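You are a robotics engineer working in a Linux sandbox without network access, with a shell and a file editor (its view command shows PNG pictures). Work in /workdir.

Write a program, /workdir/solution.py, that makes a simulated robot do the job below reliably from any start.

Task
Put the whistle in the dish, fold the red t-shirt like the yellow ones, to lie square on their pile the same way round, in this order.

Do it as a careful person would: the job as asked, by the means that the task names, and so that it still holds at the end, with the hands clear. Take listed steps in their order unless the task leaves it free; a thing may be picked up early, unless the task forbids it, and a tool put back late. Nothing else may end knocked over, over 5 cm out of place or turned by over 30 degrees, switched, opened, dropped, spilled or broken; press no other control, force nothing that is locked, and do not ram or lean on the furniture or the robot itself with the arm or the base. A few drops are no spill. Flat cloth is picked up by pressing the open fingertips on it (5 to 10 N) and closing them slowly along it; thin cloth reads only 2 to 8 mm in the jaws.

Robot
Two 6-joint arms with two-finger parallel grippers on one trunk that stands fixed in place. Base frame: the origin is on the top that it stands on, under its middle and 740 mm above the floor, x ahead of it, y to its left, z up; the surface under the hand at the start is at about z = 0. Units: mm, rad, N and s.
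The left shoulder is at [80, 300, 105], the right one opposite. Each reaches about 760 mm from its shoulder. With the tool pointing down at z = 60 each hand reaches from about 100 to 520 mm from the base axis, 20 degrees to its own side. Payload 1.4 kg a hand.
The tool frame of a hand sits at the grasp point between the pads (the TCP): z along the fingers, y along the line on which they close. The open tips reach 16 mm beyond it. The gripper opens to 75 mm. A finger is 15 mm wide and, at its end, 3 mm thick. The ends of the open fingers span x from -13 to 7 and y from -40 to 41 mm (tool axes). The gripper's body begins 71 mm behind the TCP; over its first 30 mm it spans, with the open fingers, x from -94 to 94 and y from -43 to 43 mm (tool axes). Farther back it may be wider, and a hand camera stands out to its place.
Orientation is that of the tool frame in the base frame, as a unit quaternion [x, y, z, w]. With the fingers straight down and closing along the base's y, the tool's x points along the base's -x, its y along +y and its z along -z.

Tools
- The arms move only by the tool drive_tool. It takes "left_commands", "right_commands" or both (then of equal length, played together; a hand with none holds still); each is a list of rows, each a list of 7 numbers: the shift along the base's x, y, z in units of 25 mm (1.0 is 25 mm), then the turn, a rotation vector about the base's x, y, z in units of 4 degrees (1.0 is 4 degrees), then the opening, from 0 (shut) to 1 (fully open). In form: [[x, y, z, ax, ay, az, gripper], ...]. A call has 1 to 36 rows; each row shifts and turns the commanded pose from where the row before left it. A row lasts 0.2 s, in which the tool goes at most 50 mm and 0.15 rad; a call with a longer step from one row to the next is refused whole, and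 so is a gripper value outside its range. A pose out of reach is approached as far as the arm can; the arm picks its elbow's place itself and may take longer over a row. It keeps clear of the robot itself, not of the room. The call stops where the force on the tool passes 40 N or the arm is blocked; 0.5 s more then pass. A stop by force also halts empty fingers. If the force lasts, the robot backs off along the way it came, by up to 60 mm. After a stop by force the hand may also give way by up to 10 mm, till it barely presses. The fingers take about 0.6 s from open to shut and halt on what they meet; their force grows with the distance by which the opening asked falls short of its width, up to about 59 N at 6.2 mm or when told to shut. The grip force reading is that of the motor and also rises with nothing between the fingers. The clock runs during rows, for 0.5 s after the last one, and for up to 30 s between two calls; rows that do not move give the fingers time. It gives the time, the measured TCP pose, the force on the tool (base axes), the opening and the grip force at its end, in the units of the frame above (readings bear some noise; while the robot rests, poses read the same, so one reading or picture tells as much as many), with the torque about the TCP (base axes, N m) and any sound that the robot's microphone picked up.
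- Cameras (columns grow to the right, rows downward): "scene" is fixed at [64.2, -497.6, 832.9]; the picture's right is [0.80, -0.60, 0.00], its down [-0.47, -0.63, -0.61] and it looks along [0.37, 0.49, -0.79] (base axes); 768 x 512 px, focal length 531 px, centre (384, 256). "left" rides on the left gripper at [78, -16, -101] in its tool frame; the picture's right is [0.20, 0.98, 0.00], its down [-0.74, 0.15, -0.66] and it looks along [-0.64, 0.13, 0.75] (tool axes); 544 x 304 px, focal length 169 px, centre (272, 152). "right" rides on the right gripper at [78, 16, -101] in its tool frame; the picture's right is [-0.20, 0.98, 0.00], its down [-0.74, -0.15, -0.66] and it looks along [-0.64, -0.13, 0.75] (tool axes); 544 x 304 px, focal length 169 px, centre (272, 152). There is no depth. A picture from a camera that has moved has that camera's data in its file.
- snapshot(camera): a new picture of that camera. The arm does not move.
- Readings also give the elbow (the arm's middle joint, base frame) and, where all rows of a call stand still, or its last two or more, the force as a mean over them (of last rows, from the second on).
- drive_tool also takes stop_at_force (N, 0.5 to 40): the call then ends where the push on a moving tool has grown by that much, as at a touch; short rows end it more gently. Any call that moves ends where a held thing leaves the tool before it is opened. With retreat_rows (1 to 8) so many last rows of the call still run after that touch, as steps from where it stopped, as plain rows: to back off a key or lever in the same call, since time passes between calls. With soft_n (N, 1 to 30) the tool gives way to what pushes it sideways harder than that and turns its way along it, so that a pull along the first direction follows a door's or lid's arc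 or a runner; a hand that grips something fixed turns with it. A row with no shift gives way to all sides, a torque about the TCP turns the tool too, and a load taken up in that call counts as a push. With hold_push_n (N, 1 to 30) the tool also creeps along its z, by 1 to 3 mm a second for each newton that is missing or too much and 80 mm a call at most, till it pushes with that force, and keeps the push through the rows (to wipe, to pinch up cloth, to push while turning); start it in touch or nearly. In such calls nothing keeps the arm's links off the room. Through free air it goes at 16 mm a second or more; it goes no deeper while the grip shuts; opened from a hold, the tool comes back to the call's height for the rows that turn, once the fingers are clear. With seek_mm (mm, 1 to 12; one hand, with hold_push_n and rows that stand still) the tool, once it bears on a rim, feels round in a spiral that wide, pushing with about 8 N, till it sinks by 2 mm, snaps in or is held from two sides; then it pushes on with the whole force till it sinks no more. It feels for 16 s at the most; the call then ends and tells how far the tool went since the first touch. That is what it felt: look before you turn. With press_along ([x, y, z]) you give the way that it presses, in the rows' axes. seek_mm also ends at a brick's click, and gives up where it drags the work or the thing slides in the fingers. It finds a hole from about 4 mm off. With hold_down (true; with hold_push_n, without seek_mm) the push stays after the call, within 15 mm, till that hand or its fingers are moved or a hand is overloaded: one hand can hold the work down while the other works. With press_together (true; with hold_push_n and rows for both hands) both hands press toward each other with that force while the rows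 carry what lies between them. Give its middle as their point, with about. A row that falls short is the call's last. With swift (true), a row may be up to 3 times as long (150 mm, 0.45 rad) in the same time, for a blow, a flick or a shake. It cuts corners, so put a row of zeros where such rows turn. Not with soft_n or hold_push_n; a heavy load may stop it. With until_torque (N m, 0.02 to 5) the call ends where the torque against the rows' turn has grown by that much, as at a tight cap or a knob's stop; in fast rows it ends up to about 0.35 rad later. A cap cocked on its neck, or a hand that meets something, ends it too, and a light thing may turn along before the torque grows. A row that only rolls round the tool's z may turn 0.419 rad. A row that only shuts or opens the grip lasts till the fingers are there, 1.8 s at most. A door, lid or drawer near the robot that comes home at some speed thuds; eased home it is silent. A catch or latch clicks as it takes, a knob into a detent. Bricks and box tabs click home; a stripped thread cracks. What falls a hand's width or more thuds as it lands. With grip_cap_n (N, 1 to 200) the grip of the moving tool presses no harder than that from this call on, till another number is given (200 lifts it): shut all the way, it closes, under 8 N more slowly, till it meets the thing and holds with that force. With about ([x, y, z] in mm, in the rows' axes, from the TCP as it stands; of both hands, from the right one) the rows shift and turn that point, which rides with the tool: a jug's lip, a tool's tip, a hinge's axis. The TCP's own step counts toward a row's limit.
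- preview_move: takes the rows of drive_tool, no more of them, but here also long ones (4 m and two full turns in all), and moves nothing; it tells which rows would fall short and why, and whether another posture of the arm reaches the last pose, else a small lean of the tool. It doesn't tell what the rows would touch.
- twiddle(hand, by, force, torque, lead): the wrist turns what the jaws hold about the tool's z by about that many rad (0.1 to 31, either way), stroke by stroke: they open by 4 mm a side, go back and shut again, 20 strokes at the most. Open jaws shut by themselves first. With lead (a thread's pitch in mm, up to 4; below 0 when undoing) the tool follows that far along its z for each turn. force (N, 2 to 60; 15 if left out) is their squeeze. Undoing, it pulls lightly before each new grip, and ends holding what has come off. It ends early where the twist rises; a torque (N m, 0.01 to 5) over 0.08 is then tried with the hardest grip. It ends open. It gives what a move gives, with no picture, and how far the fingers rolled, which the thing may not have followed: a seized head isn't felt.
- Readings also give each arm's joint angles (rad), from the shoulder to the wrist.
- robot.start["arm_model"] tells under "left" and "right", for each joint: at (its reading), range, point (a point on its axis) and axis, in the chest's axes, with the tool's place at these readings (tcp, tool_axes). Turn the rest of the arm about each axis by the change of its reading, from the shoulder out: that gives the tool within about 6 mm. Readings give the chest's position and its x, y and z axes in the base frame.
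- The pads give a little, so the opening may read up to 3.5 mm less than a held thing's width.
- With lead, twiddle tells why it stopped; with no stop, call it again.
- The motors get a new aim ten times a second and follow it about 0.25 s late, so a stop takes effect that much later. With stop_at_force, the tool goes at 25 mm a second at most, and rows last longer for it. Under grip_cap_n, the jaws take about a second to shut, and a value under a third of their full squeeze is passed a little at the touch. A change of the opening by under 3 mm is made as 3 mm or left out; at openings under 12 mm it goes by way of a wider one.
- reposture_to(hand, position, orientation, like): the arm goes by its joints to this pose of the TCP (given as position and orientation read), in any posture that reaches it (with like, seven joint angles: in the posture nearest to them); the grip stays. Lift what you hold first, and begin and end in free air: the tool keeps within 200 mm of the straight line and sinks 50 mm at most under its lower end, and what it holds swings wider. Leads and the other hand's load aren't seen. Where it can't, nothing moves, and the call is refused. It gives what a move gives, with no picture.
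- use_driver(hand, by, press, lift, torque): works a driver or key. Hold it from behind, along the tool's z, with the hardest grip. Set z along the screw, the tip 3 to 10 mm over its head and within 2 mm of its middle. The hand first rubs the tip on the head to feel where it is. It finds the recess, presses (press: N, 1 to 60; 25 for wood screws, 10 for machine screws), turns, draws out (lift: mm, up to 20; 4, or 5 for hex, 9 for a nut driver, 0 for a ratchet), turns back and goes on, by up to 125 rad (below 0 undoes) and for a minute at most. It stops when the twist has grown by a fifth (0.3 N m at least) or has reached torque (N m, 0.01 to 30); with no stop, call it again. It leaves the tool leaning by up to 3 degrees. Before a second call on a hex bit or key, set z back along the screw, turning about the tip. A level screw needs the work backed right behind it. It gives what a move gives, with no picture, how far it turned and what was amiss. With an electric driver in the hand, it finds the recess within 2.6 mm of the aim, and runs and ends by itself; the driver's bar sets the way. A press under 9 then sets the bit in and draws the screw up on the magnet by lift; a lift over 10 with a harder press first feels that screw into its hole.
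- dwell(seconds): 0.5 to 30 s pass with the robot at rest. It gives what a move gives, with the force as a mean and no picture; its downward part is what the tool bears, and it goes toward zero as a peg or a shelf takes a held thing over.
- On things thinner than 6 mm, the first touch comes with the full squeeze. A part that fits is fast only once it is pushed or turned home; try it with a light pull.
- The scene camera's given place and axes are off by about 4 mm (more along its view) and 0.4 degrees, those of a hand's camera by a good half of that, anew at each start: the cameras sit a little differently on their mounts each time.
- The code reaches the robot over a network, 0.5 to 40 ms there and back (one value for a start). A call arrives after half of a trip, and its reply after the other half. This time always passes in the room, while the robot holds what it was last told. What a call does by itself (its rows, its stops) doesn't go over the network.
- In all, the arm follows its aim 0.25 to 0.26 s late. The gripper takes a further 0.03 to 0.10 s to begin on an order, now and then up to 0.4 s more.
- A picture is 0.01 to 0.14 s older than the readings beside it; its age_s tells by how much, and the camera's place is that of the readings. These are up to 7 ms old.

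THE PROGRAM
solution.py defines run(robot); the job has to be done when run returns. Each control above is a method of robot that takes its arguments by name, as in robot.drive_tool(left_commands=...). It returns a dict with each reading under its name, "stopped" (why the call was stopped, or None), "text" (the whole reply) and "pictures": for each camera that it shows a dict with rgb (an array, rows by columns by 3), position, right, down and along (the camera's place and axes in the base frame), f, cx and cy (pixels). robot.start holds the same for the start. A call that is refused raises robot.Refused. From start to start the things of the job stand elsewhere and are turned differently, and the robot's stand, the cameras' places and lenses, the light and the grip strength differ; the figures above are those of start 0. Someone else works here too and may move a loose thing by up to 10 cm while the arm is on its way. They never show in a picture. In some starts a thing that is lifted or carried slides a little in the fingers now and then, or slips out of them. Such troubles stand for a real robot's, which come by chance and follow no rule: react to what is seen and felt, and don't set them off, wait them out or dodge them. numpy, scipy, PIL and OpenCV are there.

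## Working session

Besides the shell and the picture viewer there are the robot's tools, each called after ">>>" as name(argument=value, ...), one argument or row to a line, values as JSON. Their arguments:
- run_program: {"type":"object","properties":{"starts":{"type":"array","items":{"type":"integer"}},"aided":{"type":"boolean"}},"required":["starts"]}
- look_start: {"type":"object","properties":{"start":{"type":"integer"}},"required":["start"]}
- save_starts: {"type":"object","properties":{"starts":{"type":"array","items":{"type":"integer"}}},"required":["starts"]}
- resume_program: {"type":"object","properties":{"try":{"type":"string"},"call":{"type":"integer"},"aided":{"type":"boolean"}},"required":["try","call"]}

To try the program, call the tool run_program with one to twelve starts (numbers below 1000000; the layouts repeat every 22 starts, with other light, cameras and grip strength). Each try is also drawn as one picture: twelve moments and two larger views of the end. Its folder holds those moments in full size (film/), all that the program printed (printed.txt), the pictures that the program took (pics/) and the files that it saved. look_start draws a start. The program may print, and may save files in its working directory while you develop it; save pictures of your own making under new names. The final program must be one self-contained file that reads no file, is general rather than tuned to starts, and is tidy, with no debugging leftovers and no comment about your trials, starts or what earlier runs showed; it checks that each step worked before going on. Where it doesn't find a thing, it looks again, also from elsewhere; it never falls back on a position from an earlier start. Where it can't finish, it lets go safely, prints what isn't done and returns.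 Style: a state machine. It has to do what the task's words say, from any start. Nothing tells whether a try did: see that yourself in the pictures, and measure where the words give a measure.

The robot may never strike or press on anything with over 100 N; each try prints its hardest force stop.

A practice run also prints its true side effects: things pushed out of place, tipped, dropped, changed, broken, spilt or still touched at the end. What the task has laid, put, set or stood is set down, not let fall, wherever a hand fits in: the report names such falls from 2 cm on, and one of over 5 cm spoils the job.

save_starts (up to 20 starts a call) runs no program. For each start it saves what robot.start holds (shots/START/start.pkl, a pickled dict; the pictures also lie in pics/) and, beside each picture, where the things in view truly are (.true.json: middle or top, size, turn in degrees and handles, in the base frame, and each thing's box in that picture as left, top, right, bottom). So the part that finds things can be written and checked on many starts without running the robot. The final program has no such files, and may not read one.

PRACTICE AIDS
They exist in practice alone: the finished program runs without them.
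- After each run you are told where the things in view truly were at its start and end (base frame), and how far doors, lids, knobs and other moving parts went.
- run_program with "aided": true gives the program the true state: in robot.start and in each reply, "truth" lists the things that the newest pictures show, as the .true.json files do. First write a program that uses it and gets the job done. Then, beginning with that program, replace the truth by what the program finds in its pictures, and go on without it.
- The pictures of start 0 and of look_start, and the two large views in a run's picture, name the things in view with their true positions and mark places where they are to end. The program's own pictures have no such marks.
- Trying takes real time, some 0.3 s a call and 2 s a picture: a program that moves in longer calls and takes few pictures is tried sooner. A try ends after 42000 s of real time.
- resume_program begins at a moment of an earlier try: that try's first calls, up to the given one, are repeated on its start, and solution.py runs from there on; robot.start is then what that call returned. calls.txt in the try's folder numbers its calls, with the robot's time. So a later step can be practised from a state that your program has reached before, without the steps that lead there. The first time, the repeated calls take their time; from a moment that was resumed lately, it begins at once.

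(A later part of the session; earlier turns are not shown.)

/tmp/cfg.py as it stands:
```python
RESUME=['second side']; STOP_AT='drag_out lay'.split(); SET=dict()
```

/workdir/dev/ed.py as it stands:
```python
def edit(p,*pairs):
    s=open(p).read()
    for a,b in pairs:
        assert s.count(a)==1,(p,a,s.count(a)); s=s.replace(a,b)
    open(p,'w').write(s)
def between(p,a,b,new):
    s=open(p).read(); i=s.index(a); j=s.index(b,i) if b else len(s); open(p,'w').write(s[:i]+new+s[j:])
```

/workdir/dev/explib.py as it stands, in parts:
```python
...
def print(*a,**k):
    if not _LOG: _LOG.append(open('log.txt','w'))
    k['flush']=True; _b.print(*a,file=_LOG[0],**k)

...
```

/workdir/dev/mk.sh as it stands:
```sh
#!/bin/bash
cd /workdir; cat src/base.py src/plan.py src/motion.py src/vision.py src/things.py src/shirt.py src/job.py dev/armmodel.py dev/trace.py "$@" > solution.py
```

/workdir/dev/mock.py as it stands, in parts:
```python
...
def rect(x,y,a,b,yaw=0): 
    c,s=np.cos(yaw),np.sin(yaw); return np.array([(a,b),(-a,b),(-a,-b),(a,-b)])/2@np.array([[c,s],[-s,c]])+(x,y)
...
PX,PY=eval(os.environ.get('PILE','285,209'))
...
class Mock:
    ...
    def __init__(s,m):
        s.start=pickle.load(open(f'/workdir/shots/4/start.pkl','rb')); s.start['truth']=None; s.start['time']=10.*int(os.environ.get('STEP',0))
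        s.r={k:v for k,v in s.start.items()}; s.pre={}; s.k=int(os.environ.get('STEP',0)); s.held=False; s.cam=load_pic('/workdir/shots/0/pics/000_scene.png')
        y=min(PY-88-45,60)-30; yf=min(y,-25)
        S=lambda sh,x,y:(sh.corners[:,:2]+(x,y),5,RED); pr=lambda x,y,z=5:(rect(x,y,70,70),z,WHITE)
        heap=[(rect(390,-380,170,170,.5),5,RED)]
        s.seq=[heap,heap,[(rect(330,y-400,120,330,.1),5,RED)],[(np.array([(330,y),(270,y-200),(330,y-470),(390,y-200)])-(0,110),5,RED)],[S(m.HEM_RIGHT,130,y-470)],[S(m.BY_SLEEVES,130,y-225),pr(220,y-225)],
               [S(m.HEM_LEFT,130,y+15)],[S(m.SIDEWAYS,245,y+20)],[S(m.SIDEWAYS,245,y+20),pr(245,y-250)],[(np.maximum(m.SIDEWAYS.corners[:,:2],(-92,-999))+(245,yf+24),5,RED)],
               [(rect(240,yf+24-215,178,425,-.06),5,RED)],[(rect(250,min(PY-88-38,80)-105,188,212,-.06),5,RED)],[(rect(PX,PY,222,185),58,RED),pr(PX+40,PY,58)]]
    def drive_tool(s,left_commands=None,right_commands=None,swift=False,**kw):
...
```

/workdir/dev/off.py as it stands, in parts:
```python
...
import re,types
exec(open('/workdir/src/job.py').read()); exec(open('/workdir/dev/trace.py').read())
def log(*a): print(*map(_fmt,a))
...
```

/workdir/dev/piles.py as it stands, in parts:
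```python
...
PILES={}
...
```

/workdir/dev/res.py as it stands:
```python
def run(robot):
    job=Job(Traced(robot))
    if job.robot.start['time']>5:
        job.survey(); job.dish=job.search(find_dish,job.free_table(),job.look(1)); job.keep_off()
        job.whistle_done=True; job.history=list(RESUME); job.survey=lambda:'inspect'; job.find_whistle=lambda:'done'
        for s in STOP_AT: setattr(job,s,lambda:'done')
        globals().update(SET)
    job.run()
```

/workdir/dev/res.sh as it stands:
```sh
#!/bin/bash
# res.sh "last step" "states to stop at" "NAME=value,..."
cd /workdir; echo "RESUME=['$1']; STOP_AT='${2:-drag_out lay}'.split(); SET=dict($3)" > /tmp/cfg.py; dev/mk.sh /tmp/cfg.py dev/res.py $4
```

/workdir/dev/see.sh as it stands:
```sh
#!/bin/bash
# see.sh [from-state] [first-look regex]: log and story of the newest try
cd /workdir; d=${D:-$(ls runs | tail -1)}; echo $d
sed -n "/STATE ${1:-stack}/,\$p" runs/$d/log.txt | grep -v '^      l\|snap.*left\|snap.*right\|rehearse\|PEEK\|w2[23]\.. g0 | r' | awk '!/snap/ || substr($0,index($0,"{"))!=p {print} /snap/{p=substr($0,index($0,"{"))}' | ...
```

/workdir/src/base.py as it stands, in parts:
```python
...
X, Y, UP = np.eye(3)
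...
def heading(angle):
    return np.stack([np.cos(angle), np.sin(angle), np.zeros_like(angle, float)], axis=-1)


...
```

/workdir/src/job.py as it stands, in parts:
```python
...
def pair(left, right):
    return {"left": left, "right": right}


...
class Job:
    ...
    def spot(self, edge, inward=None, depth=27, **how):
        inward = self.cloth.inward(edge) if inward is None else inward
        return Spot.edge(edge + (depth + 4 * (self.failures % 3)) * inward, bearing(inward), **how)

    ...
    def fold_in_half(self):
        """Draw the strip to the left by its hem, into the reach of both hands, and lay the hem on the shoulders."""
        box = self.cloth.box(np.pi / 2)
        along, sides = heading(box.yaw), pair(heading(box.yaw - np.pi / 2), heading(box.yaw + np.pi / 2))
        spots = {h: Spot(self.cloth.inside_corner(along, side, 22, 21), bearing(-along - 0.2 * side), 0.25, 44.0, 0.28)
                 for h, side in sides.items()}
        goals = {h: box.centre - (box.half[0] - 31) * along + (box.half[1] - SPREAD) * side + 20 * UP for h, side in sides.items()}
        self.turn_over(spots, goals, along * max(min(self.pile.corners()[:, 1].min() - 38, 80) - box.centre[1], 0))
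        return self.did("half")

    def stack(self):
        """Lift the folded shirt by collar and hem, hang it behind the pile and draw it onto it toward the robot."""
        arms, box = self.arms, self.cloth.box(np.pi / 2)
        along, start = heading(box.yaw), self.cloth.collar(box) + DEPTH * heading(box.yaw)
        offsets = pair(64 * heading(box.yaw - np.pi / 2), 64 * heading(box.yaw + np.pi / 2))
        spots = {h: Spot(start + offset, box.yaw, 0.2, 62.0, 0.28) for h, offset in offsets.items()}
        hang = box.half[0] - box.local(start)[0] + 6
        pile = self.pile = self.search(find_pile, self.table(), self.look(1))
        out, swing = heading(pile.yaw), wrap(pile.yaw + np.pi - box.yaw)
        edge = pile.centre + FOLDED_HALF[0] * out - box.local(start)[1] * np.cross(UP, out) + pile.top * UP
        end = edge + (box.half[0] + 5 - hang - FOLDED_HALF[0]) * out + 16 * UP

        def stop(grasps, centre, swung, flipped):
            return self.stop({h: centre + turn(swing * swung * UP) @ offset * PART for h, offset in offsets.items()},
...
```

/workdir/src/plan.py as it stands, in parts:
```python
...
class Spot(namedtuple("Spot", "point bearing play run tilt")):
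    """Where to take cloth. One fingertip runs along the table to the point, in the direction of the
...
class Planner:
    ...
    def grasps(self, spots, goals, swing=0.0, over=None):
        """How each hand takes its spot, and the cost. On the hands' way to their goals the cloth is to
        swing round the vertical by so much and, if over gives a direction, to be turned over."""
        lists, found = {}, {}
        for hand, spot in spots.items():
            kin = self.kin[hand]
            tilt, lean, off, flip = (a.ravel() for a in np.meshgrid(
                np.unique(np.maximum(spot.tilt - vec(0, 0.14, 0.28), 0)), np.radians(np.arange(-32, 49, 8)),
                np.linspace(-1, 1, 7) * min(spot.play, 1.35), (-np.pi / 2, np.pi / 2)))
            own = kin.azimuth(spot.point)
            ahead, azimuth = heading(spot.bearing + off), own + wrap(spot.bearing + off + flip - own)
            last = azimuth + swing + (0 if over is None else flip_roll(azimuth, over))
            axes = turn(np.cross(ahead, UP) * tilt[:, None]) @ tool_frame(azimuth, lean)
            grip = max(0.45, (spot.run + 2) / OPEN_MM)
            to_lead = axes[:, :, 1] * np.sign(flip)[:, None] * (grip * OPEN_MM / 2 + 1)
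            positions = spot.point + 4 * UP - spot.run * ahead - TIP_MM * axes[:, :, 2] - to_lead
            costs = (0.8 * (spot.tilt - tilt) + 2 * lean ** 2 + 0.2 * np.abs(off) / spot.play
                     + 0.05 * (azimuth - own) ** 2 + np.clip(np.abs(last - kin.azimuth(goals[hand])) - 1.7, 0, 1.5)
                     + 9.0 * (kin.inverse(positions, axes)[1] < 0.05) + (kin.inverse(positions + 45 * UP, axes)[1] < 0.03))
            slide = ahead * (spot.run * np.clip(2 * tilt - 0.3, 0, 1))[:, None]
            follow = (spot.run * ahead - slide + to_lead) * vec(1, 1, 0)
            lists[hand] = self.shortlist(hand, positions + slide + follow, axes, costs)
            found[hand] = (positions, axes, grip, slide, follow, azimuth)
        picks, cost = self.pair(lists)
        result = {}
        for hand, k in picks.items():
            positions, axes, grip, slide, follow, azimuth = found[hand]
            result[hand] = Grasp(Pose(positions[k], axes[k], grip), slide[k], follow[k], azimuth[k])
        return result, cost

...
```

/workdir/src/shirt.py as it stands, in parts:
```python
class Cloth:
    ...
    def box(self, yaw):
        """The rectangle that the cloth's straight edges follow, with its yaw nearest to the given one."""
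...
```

```bash
cd /workdir && export PYTHONDONTWRITEBYTECODE=1 && PYTHONPATH=dev python3 - <<'E'
from ed import *
edit('src/job.py',("min() - 38, 80)","min() - 38, 110)"),("box.yaw, 0.2, 62.0, 0.28)","box.yaw, 0.42, 62.0, 0.28)"))
edit('src/plan.py',("positions = spot.point + 4 * UP - spot.run * ahead","point = spot.point + max(spot.run - 39, 0) * (ahead - heading(spot.bearing))\n            positions = point + 4 * UP - spot.run * ahead"),
("0.8 * (spot.tilt - tilt)","1.8 * (spot.tilt - tilt)"))
edit('dev/mock.py',("min(PY-88-38,80)-105,188,212","min(PY-88-38,110)-108,188,228"),("rect(250,min(PY","rect(240,min(PY"))
E
dev/res.sh "second side" "" ""; PILE=296,277 STEP=10 python3 dev/mock.py; grep -A5 ^stack /tmp/mock/log.txt | cut -c1-140; grep -A11 ^turn /tmp/mock/log.txt | cut -c1-140; cat dev/piles.py
```

```text
MOCK step 11 call 51: arms 22 (row 3/5) pile 82 self 71
MOCK step 11 call 52: arms 17 (row 12/17) pile 82 self 71
stack [[300,-75,0],[172,-67,0]] 194 <294,274 0d 225x190> [220,274,66] 2.91 0
      l [296,-103,4] z[0.10,-0.10,-1] y[0.50,0.90,0] r [170,-97,13] z[0.20,0.30,-1] y[-0.10,-1,-0.30]
      l [303,-70,56] z[0.10,-0.10,-1] y[0.40,0.90,-0] r [168,-61,56] z[0.20,0.40,-0.90] y[-0.10,-0.90,-0.50]
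      l [305,-48,125] z[0.10,-0.20,-1] y[0.30,0.90,-0.10] r [170,-39,125] z[0.20,0.50,-0.80] y[-0,-0.80,-0.60]
      l [307,-9,195] z[0.20,-0.20,-0.90] y[0.20,1,-0.20] r [172,-1,195] z[0.20,0.60,-0.80] y[0,-0.80,-0.60]
      l [311,60,279] z[0.40,-0.30,-0.90] y[0.10,0.90,-0.30] r [177,68,279] z[0.30,0.70,-0.60] y[0.10,-0.70,-0.70]
turn [[321,-29,0],[183,-22,-0]] {left:[309,-403,20] right:[150,-393,20]} [19.14,325,0] 1.33 0.10
      l [330,-10,11] z[-0,-0.30,-1] y[0.50,0.80,-0.30] r [182,-2,4] z[0.10,-0,-1] y[-0,-1,-0]
      l [330,-62,105] z[0.10,-0.50,-0.90] y[0.50,0.80,-0.40] r [169,-54,105] z[0.10,0.10,-1] y[-0.10,-1,-0.10]
      l [332,-20,105] z[0.10,-0.30,-0.90] y[0.50,0.80,-0.30] r [172,-11,105] z[-0,0.10,-1] y[-0,-1,-0.10]
      l [335,23,105] z[0.10,-0.20,-1] y[0.50,0.90,-0.10] r [175,31,105] z[-0,0.20,-1] y[-0,-1,-0.20]
      l [337,66,105] z[0.10,-0.10,-1] y[0.50,0.90,-0] r [177,74,105] z[-0,0.40,-0.90] y[-0,-0.90,-0.40]
      l [340,108,105] z[0,-0,-1] y[0.50,0.90,0] r [180,117,105] z[-0,0.40,-0.90] y[-0,-0.90,-0.40]
      l [342,151,105] z[0,-0,-1] y[0.50,0.90,0] r [182,159,105] z[-0,0.50,-0.90] y[-0,-0.90,-0.50]
      l [345,194,105] z[0,-0,-1] y[0.50,0.90,0] r [185,202,105] z[-0,0.60,-0.80] y[-0,-0.80,-0.60]
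      l [348,236,105] z[0,-0,-1] y[0.50,0.90,0] r [187,245,105] z[-0.20,0.70,-0.70] y[-0.10,-0.70,-0.70]
      l [350,279,105] z[0,-0,-1] y[0.50,0.90,0] r [190,287,105] z[-0.40,0.80,-0.50] y[-0.30,-0.60,-0.80]
      l [350,279,105] z[0,0.10,-1] y[0.50,0.90,0.10] r [190,287,105] z[-0.40,0.80,-0.50] y[-0.30,-0.60,-0.80]
import json,glob,numpy as np
PILES={}
for k in range(22):
    for f in glob.glob(f'/workdir/shots/{k}/pics/*.true.json'):
        T=json.load(open(f)); T=T if isinstance(T,list) else T.get('things',T)
        for t in T:
            if t['name']=='folded yellow t-shirt' and t['centre'][2]>30: PILES[k]=(t['centre'][0],t['centre'][1],np.radians(t['yaw']-90))
```

```bash
cd /workdir && export PYTHONDONTWRITEBYTECODE=1 && PYTHONPATH=dev python3 - <<'E'
from ed import *
edit('src/job.py',("min() - 38, 110)","min() - 38, 90)"),("spots = {h: Spot(start + offset, box.yaw, 0.42, 62.0, 0.28) for h, offset in offsets.items()}",
 'spots = pair(Spot(start + offsets["left"], box.yaw + 0.65, 0.65, 62.0, 0.28), Spot(start + offsets["right"], box.yaw - 0.1, 0.3, 62.0, 0.28))'))
edit('src/plan.py',("point = spot.point + max(spot.run - 39, 0) * (ahead - heading(spot.bearing))\n            positions = point + 4 * UP - spot.run * ahead","positions = spot.point + 4 * UP - spot.run * ahead"))
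edit('dev/mock.py',("min(PY-88-38,110)","min(PY-88-38,90)"))
E
dev/res.sh "second side" "" ""; for p in 296,277 285,209 255,109; do PILE=$p STEP=10 python3 dev/mock.py; grep -A17 ^stack /tmp/mock/log.txt | sed -n '1,3p;18p' | cut -c1-140; done; cd dev; python3 -c "
from piles import *
print(sorted((round(v[1]),round(v[0]),round(np.degrees(v[2])),k) for k,v in PILES.items()))"
```

```text
MOCK step 11 call 57: arms 19 (row 2/26) pile 84 self 101
stack [[301,-94,0],[173,-86,0]] 194 <294,274 0d 225x190> [220,275,66] 0.83 0.60
      l [326,-109,9] z[-0.30,-0.20,-1] y[-0.80,0.50,0.10] r [168,-116,13] z[0,0.30,-1] y[0.20,0.90,0.30]
      l [304,-89,56] z[-0.10,-0.20,-1] y[-0.70,0.70,-0] r [170,-80,56] z[0.30,0.30,-0.90] y[0.10,0.90,0.40]
      l [220,342,66] z[0.10,-0.20,-1] y[-0.50,0.80,-0.20] r [220,208,66] z[0.30,0.50,-0.80] y[-0.90,-0.20,-0.50]
stack [[300,-102,0],[172,-94,0]] 194 <284,204 0d 225x195> [210,204,66] 1.02 0.02
      l [325,-117,9] z[-0.30,-0.30,-0.90] y[-0.80,0.50,0.10] r [167,-124,13] z[0,0.30,-1] y[0.20,0.90,0.30]
      l [304,-97,56] z[-0.20,-0.30,-0.90] y[-0.70,0.70,-0] r [169,-88,56] z[0.20,0.30,-0.90] y[0.10,0.90,0.30]
      l [210,271,66] z[0.50,0.10,-0.90] y[-0.40,0.90,-0.10] r [210,137,66] z[0.30,0.40,-0.80] y[-0.90,0.10,-0.30]
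MOCK step 10 call 18: arms 20 (row 10/10) pile 76 self 18
MOCK step 10 call 21: arms 20 (row 0/9) pile 71 self 18
MOCK step 10 call 32: arms 34 (row 4/18) pile 61 self 6
MOCK step 10 call 36: arms 33 (row 6/8) pile 67 self 10
MOCK step 11 call 53: arms 50 (row 0/5) pile 61 self -5
MOCK step 11 call 54: arms 42 (row 11/12) pile 55 self -2
stack [[300,-202,0],[172,-194,0]] 194 <256,100 0d 220x198> [182,100,66] 2.96 0.18
      l [327,-212,4] z[-0.20,-0.60,-0.80] y[0.90,-0.30,0] r [167,-223,9] z[0.50,0,-0.80] y[0.20,1,0.10]
      l [303,-197,56] z[-0.30,-0.60,-0.70] y[0.80,-0.50,0] r [169,-189,56] z[0.50,0,-0.90] y[0.10,1,0.10]
      l [182,167,66] z[0.50,-0.10,-0.90] y[0.40,-0.90,0.20] r [182,33,66] z[-0,0.40,-0.90] y[-1,0,0]
[(109, 255, -6, 9), (121, 262, 2, 3), (125, 281, 10, 10), (182, 285, -7, 15), (186, 309, 5, 13), (194, 282, -11, 8), (207, 289, 1, 4), (208, 292, -3, 14), (209, 299, -8, 17), (210, 288, 6, 12), (216, 304, 11, 11), (222, 280, -6, 1), (225, 293, -1, 7), (232, 301, -3, 19), (242, 282, -4, 0), (243, 296, -1, 16), (255, 288, 2, 6), (257, 302, 1, 18), (261, 291, 0, 5), (261, 292, -7, 2), (268, 309, -2, 20), (282, 292, 2, 21)]
```

```bash
cd /workdir && ls && wc -l src/*.py dev/trace.py && cat dev/res.sh && cat dev/mk.sh && tail -5 solution.py
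```

```text
dev
pics
runs
shots
solution.py
src
start0
  140 src/base.py
  579 src/job.py
  164 src/motion.py
  190 src/plan.py
  174 src/shirt.py
   60 src/things.py
  220 src/vision.py
   59 dev/trace.py
 1586 total
#!/bin/bash
# res.sh "last step" "states to stop at" "NAME=value,..."
cd /workdir; echo "RESUME=['$1']; STOP_AT='${2:-drag_out lay}'.split(); SET=dict($3)" > /tmp/cfg.py; dev/mk.sh /tmp/cfg.py dev/res.py $4
#!/bin/bash
cd /workdir; cat src/base.py src/plan.py src/motion.py src/vision.py src/things.py src/shirt.py src/job.py dev/armmodel.py dev/trace.py "$@" > solution.py
        job.survey(); job.dish=job.search(find_dish,job.free_table(),job.look(1)); job.keep_off()
        job.whistle_done=True; job.history=list(RESUME); job.survey=lambda:'inspect'; job.find_whistle=lambda:'done'
        for s in STOP_AT: setattr(job,s,lambda:'done')
        globals().update(SET)
    job.run()
```

>>> resume_program(
  try="043_start153",
  call=150,
  aided=true,
)

```text
start 153: the program ran to its end; ended at 329 s after 80 calls; force stops 0; side effects: none; picture: runs/046_start153/film.png
truly, at the start (base frame, mm): whistle middle [483.0, 165.0, 11.0], turned 97.0 degrees; dish top [510.0, 302.0, 4.0], turned 168.0 degrees; red t-shirt middle [359.0, -272.0, 28.0], its own corners (two of the hem, then the upper outer ends) [[376.0, -214.0, 36.0], [385.0, -271.0, 1.0], [338.0, -322.0, 1.0], [343.0, -165.0, 15.0]], the middle of its top edge [300.0, -259.0, 2.0], 20% lying open; folded yellow t-shirt middle [292.0, 282.0, 39.0], turned 92.0 degrees; folded yellow t-shirt middle [286.0, 284.0, 18.0], turned 91.0 degrees; laundry board middle [291.0, 284.0, 4.0], turned 92.0 degrees; dish middle [510.0, 302.0, 9.0], turned 168.0 degrees
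truly, at the end (base frame, mm): whistle middle [523.0, 301.0, 15.0], turned -13.0 degrees; dish top [510.0, 302.0, 4.0], turned 168.0 degrees; red t-shirt middle [306.0, 282.0, 66.0], its own corners (two of the hem, then the upper outer ends) [[184.0, 236.0, 59.0], [223.0, 321.0, 70.0], [302.0, 269.0, 60.0], [325.0, 322.0, 68.0]], the middle of its top edge [227.0, 232.0, 85.0], 26% lying open; folded yellow t-shirt middle [275.0, 284.0, 39.0], turned 92.0 degrees
```

```bash
cd /workdir && dev/see.sh stack half 2>&1 | tail -80
```

```text
046_start153
STATE stack
[44] snap 28 scene {own_corners:[[183,-105,20],[283,-101,8],[195,-9,15],[263,26,6]] neck:[236,-111,2] lies_open:0.28 top_z:40}
[50] w236 t294.3 | l [331, -106, 79] F[1, -1, 1] w64.4 g0 | r [168, -127, 92] F[0, -1, -1] w64.0 g0 
  aim left [-2,1,0] wrong 0 3407
  aim right [-3,4,0] wrong 0 3472
[53] w244 t296.5 | l [327, -104, 34] F[0, 0, 2] w64.4 g0 | r [168, -111, 26] F[0, -1, 2] w64.0 g0 
[54] w284 t300.4 | l [306, -95, 26] F[2, 1, 6] w2.8 g51 | r [173, -81, 21] F[0, -2, 6] w6.4 g19 
stack [[298,-87,0],[170,-77,0]] 194 <296,277 0d 220x187> [218,287,66] 0.83 0.01
[55] snap 35 scene {own_corners:[[187,-83,24],[284,-109,5],[200,-11,16],[269,20,6]] neck:[234,-105,12] lies_open:0.26 top_z:40}
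[58] w307 t302.1 | l [297, -75, 56] F[-1, 0, -1] w2.8 g51 | r [168, -85, 74] F[0, 0, -1] w4.8 g51 
[59] w366 t307.9 | l [454, 354, 244] F[2, 0, 2] w2.8 g51 | r [456, 204, 223] F[0, 1, -1] w4.8 g51 
[60] w375 t308.8 | l [454, 355, 228] F[1, -2, 2] w2.8 g51 | r [456, 206, 220] F[-2, -2, -2] w4.8 g51 
[61] w382 t309.5 | l [454, 357, 227] F[0, -2, 0] w2.8 g51 | r [458, 206, 222] F[-3, -3, -3] w4.8 g51 
[62] snap 38 scene {own_corners:[[447,220,240],[484,333,209],[457,239,131],[472,286,102]] neck:[469,223,227] lies_open:0.12 top_z:247}
[65] w425 t312.6 | l [227, 356, 92] F[0, -2, 0] w2.4 g51 | r [227, 212, 82] F[1, 5, 2] w4.4 g51 
[66] w439 t313.6 | l [215, 359, 82] F[3, -2, 3] w2.4 g51 | r [221, 212, 82] F[1, 4, 1] w4.8 g52 
[67] w448 t314.3 | l [215, 359, 82] F[1, -3, 0] w2.4 g51 | r [220, 211, 82] F[2, 5, 0] w4.8 g51 
[68] snap 41 scene {own_corners:[[212,229,92],[221,333,76],[301,269,60],[325,322,68]] neck:[228,235,85] lies_open:0.24 top_z:113}
STATE check_pile
[73] snap 44 scene {own_corners:[[184,236,59],[223,321,70],[302,269,60],[325,322,68]] neck:[227,232,85] lies_open:0.26 top_z:113}
ON PILE <288,295 1d 209x187> <296,277 0d 220x187> [[-20,18.95],[0.88,14.78],[-2.86,-15.75],[-16.52,-19.92]] [5.90,10.80] 0.93 True
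LOOK 3 call 79 [stack] hem right -0.03 area 37581 print 1112 hidden 0.00 trust [1,1,1,1,1,1]
STATE find_whistle
```

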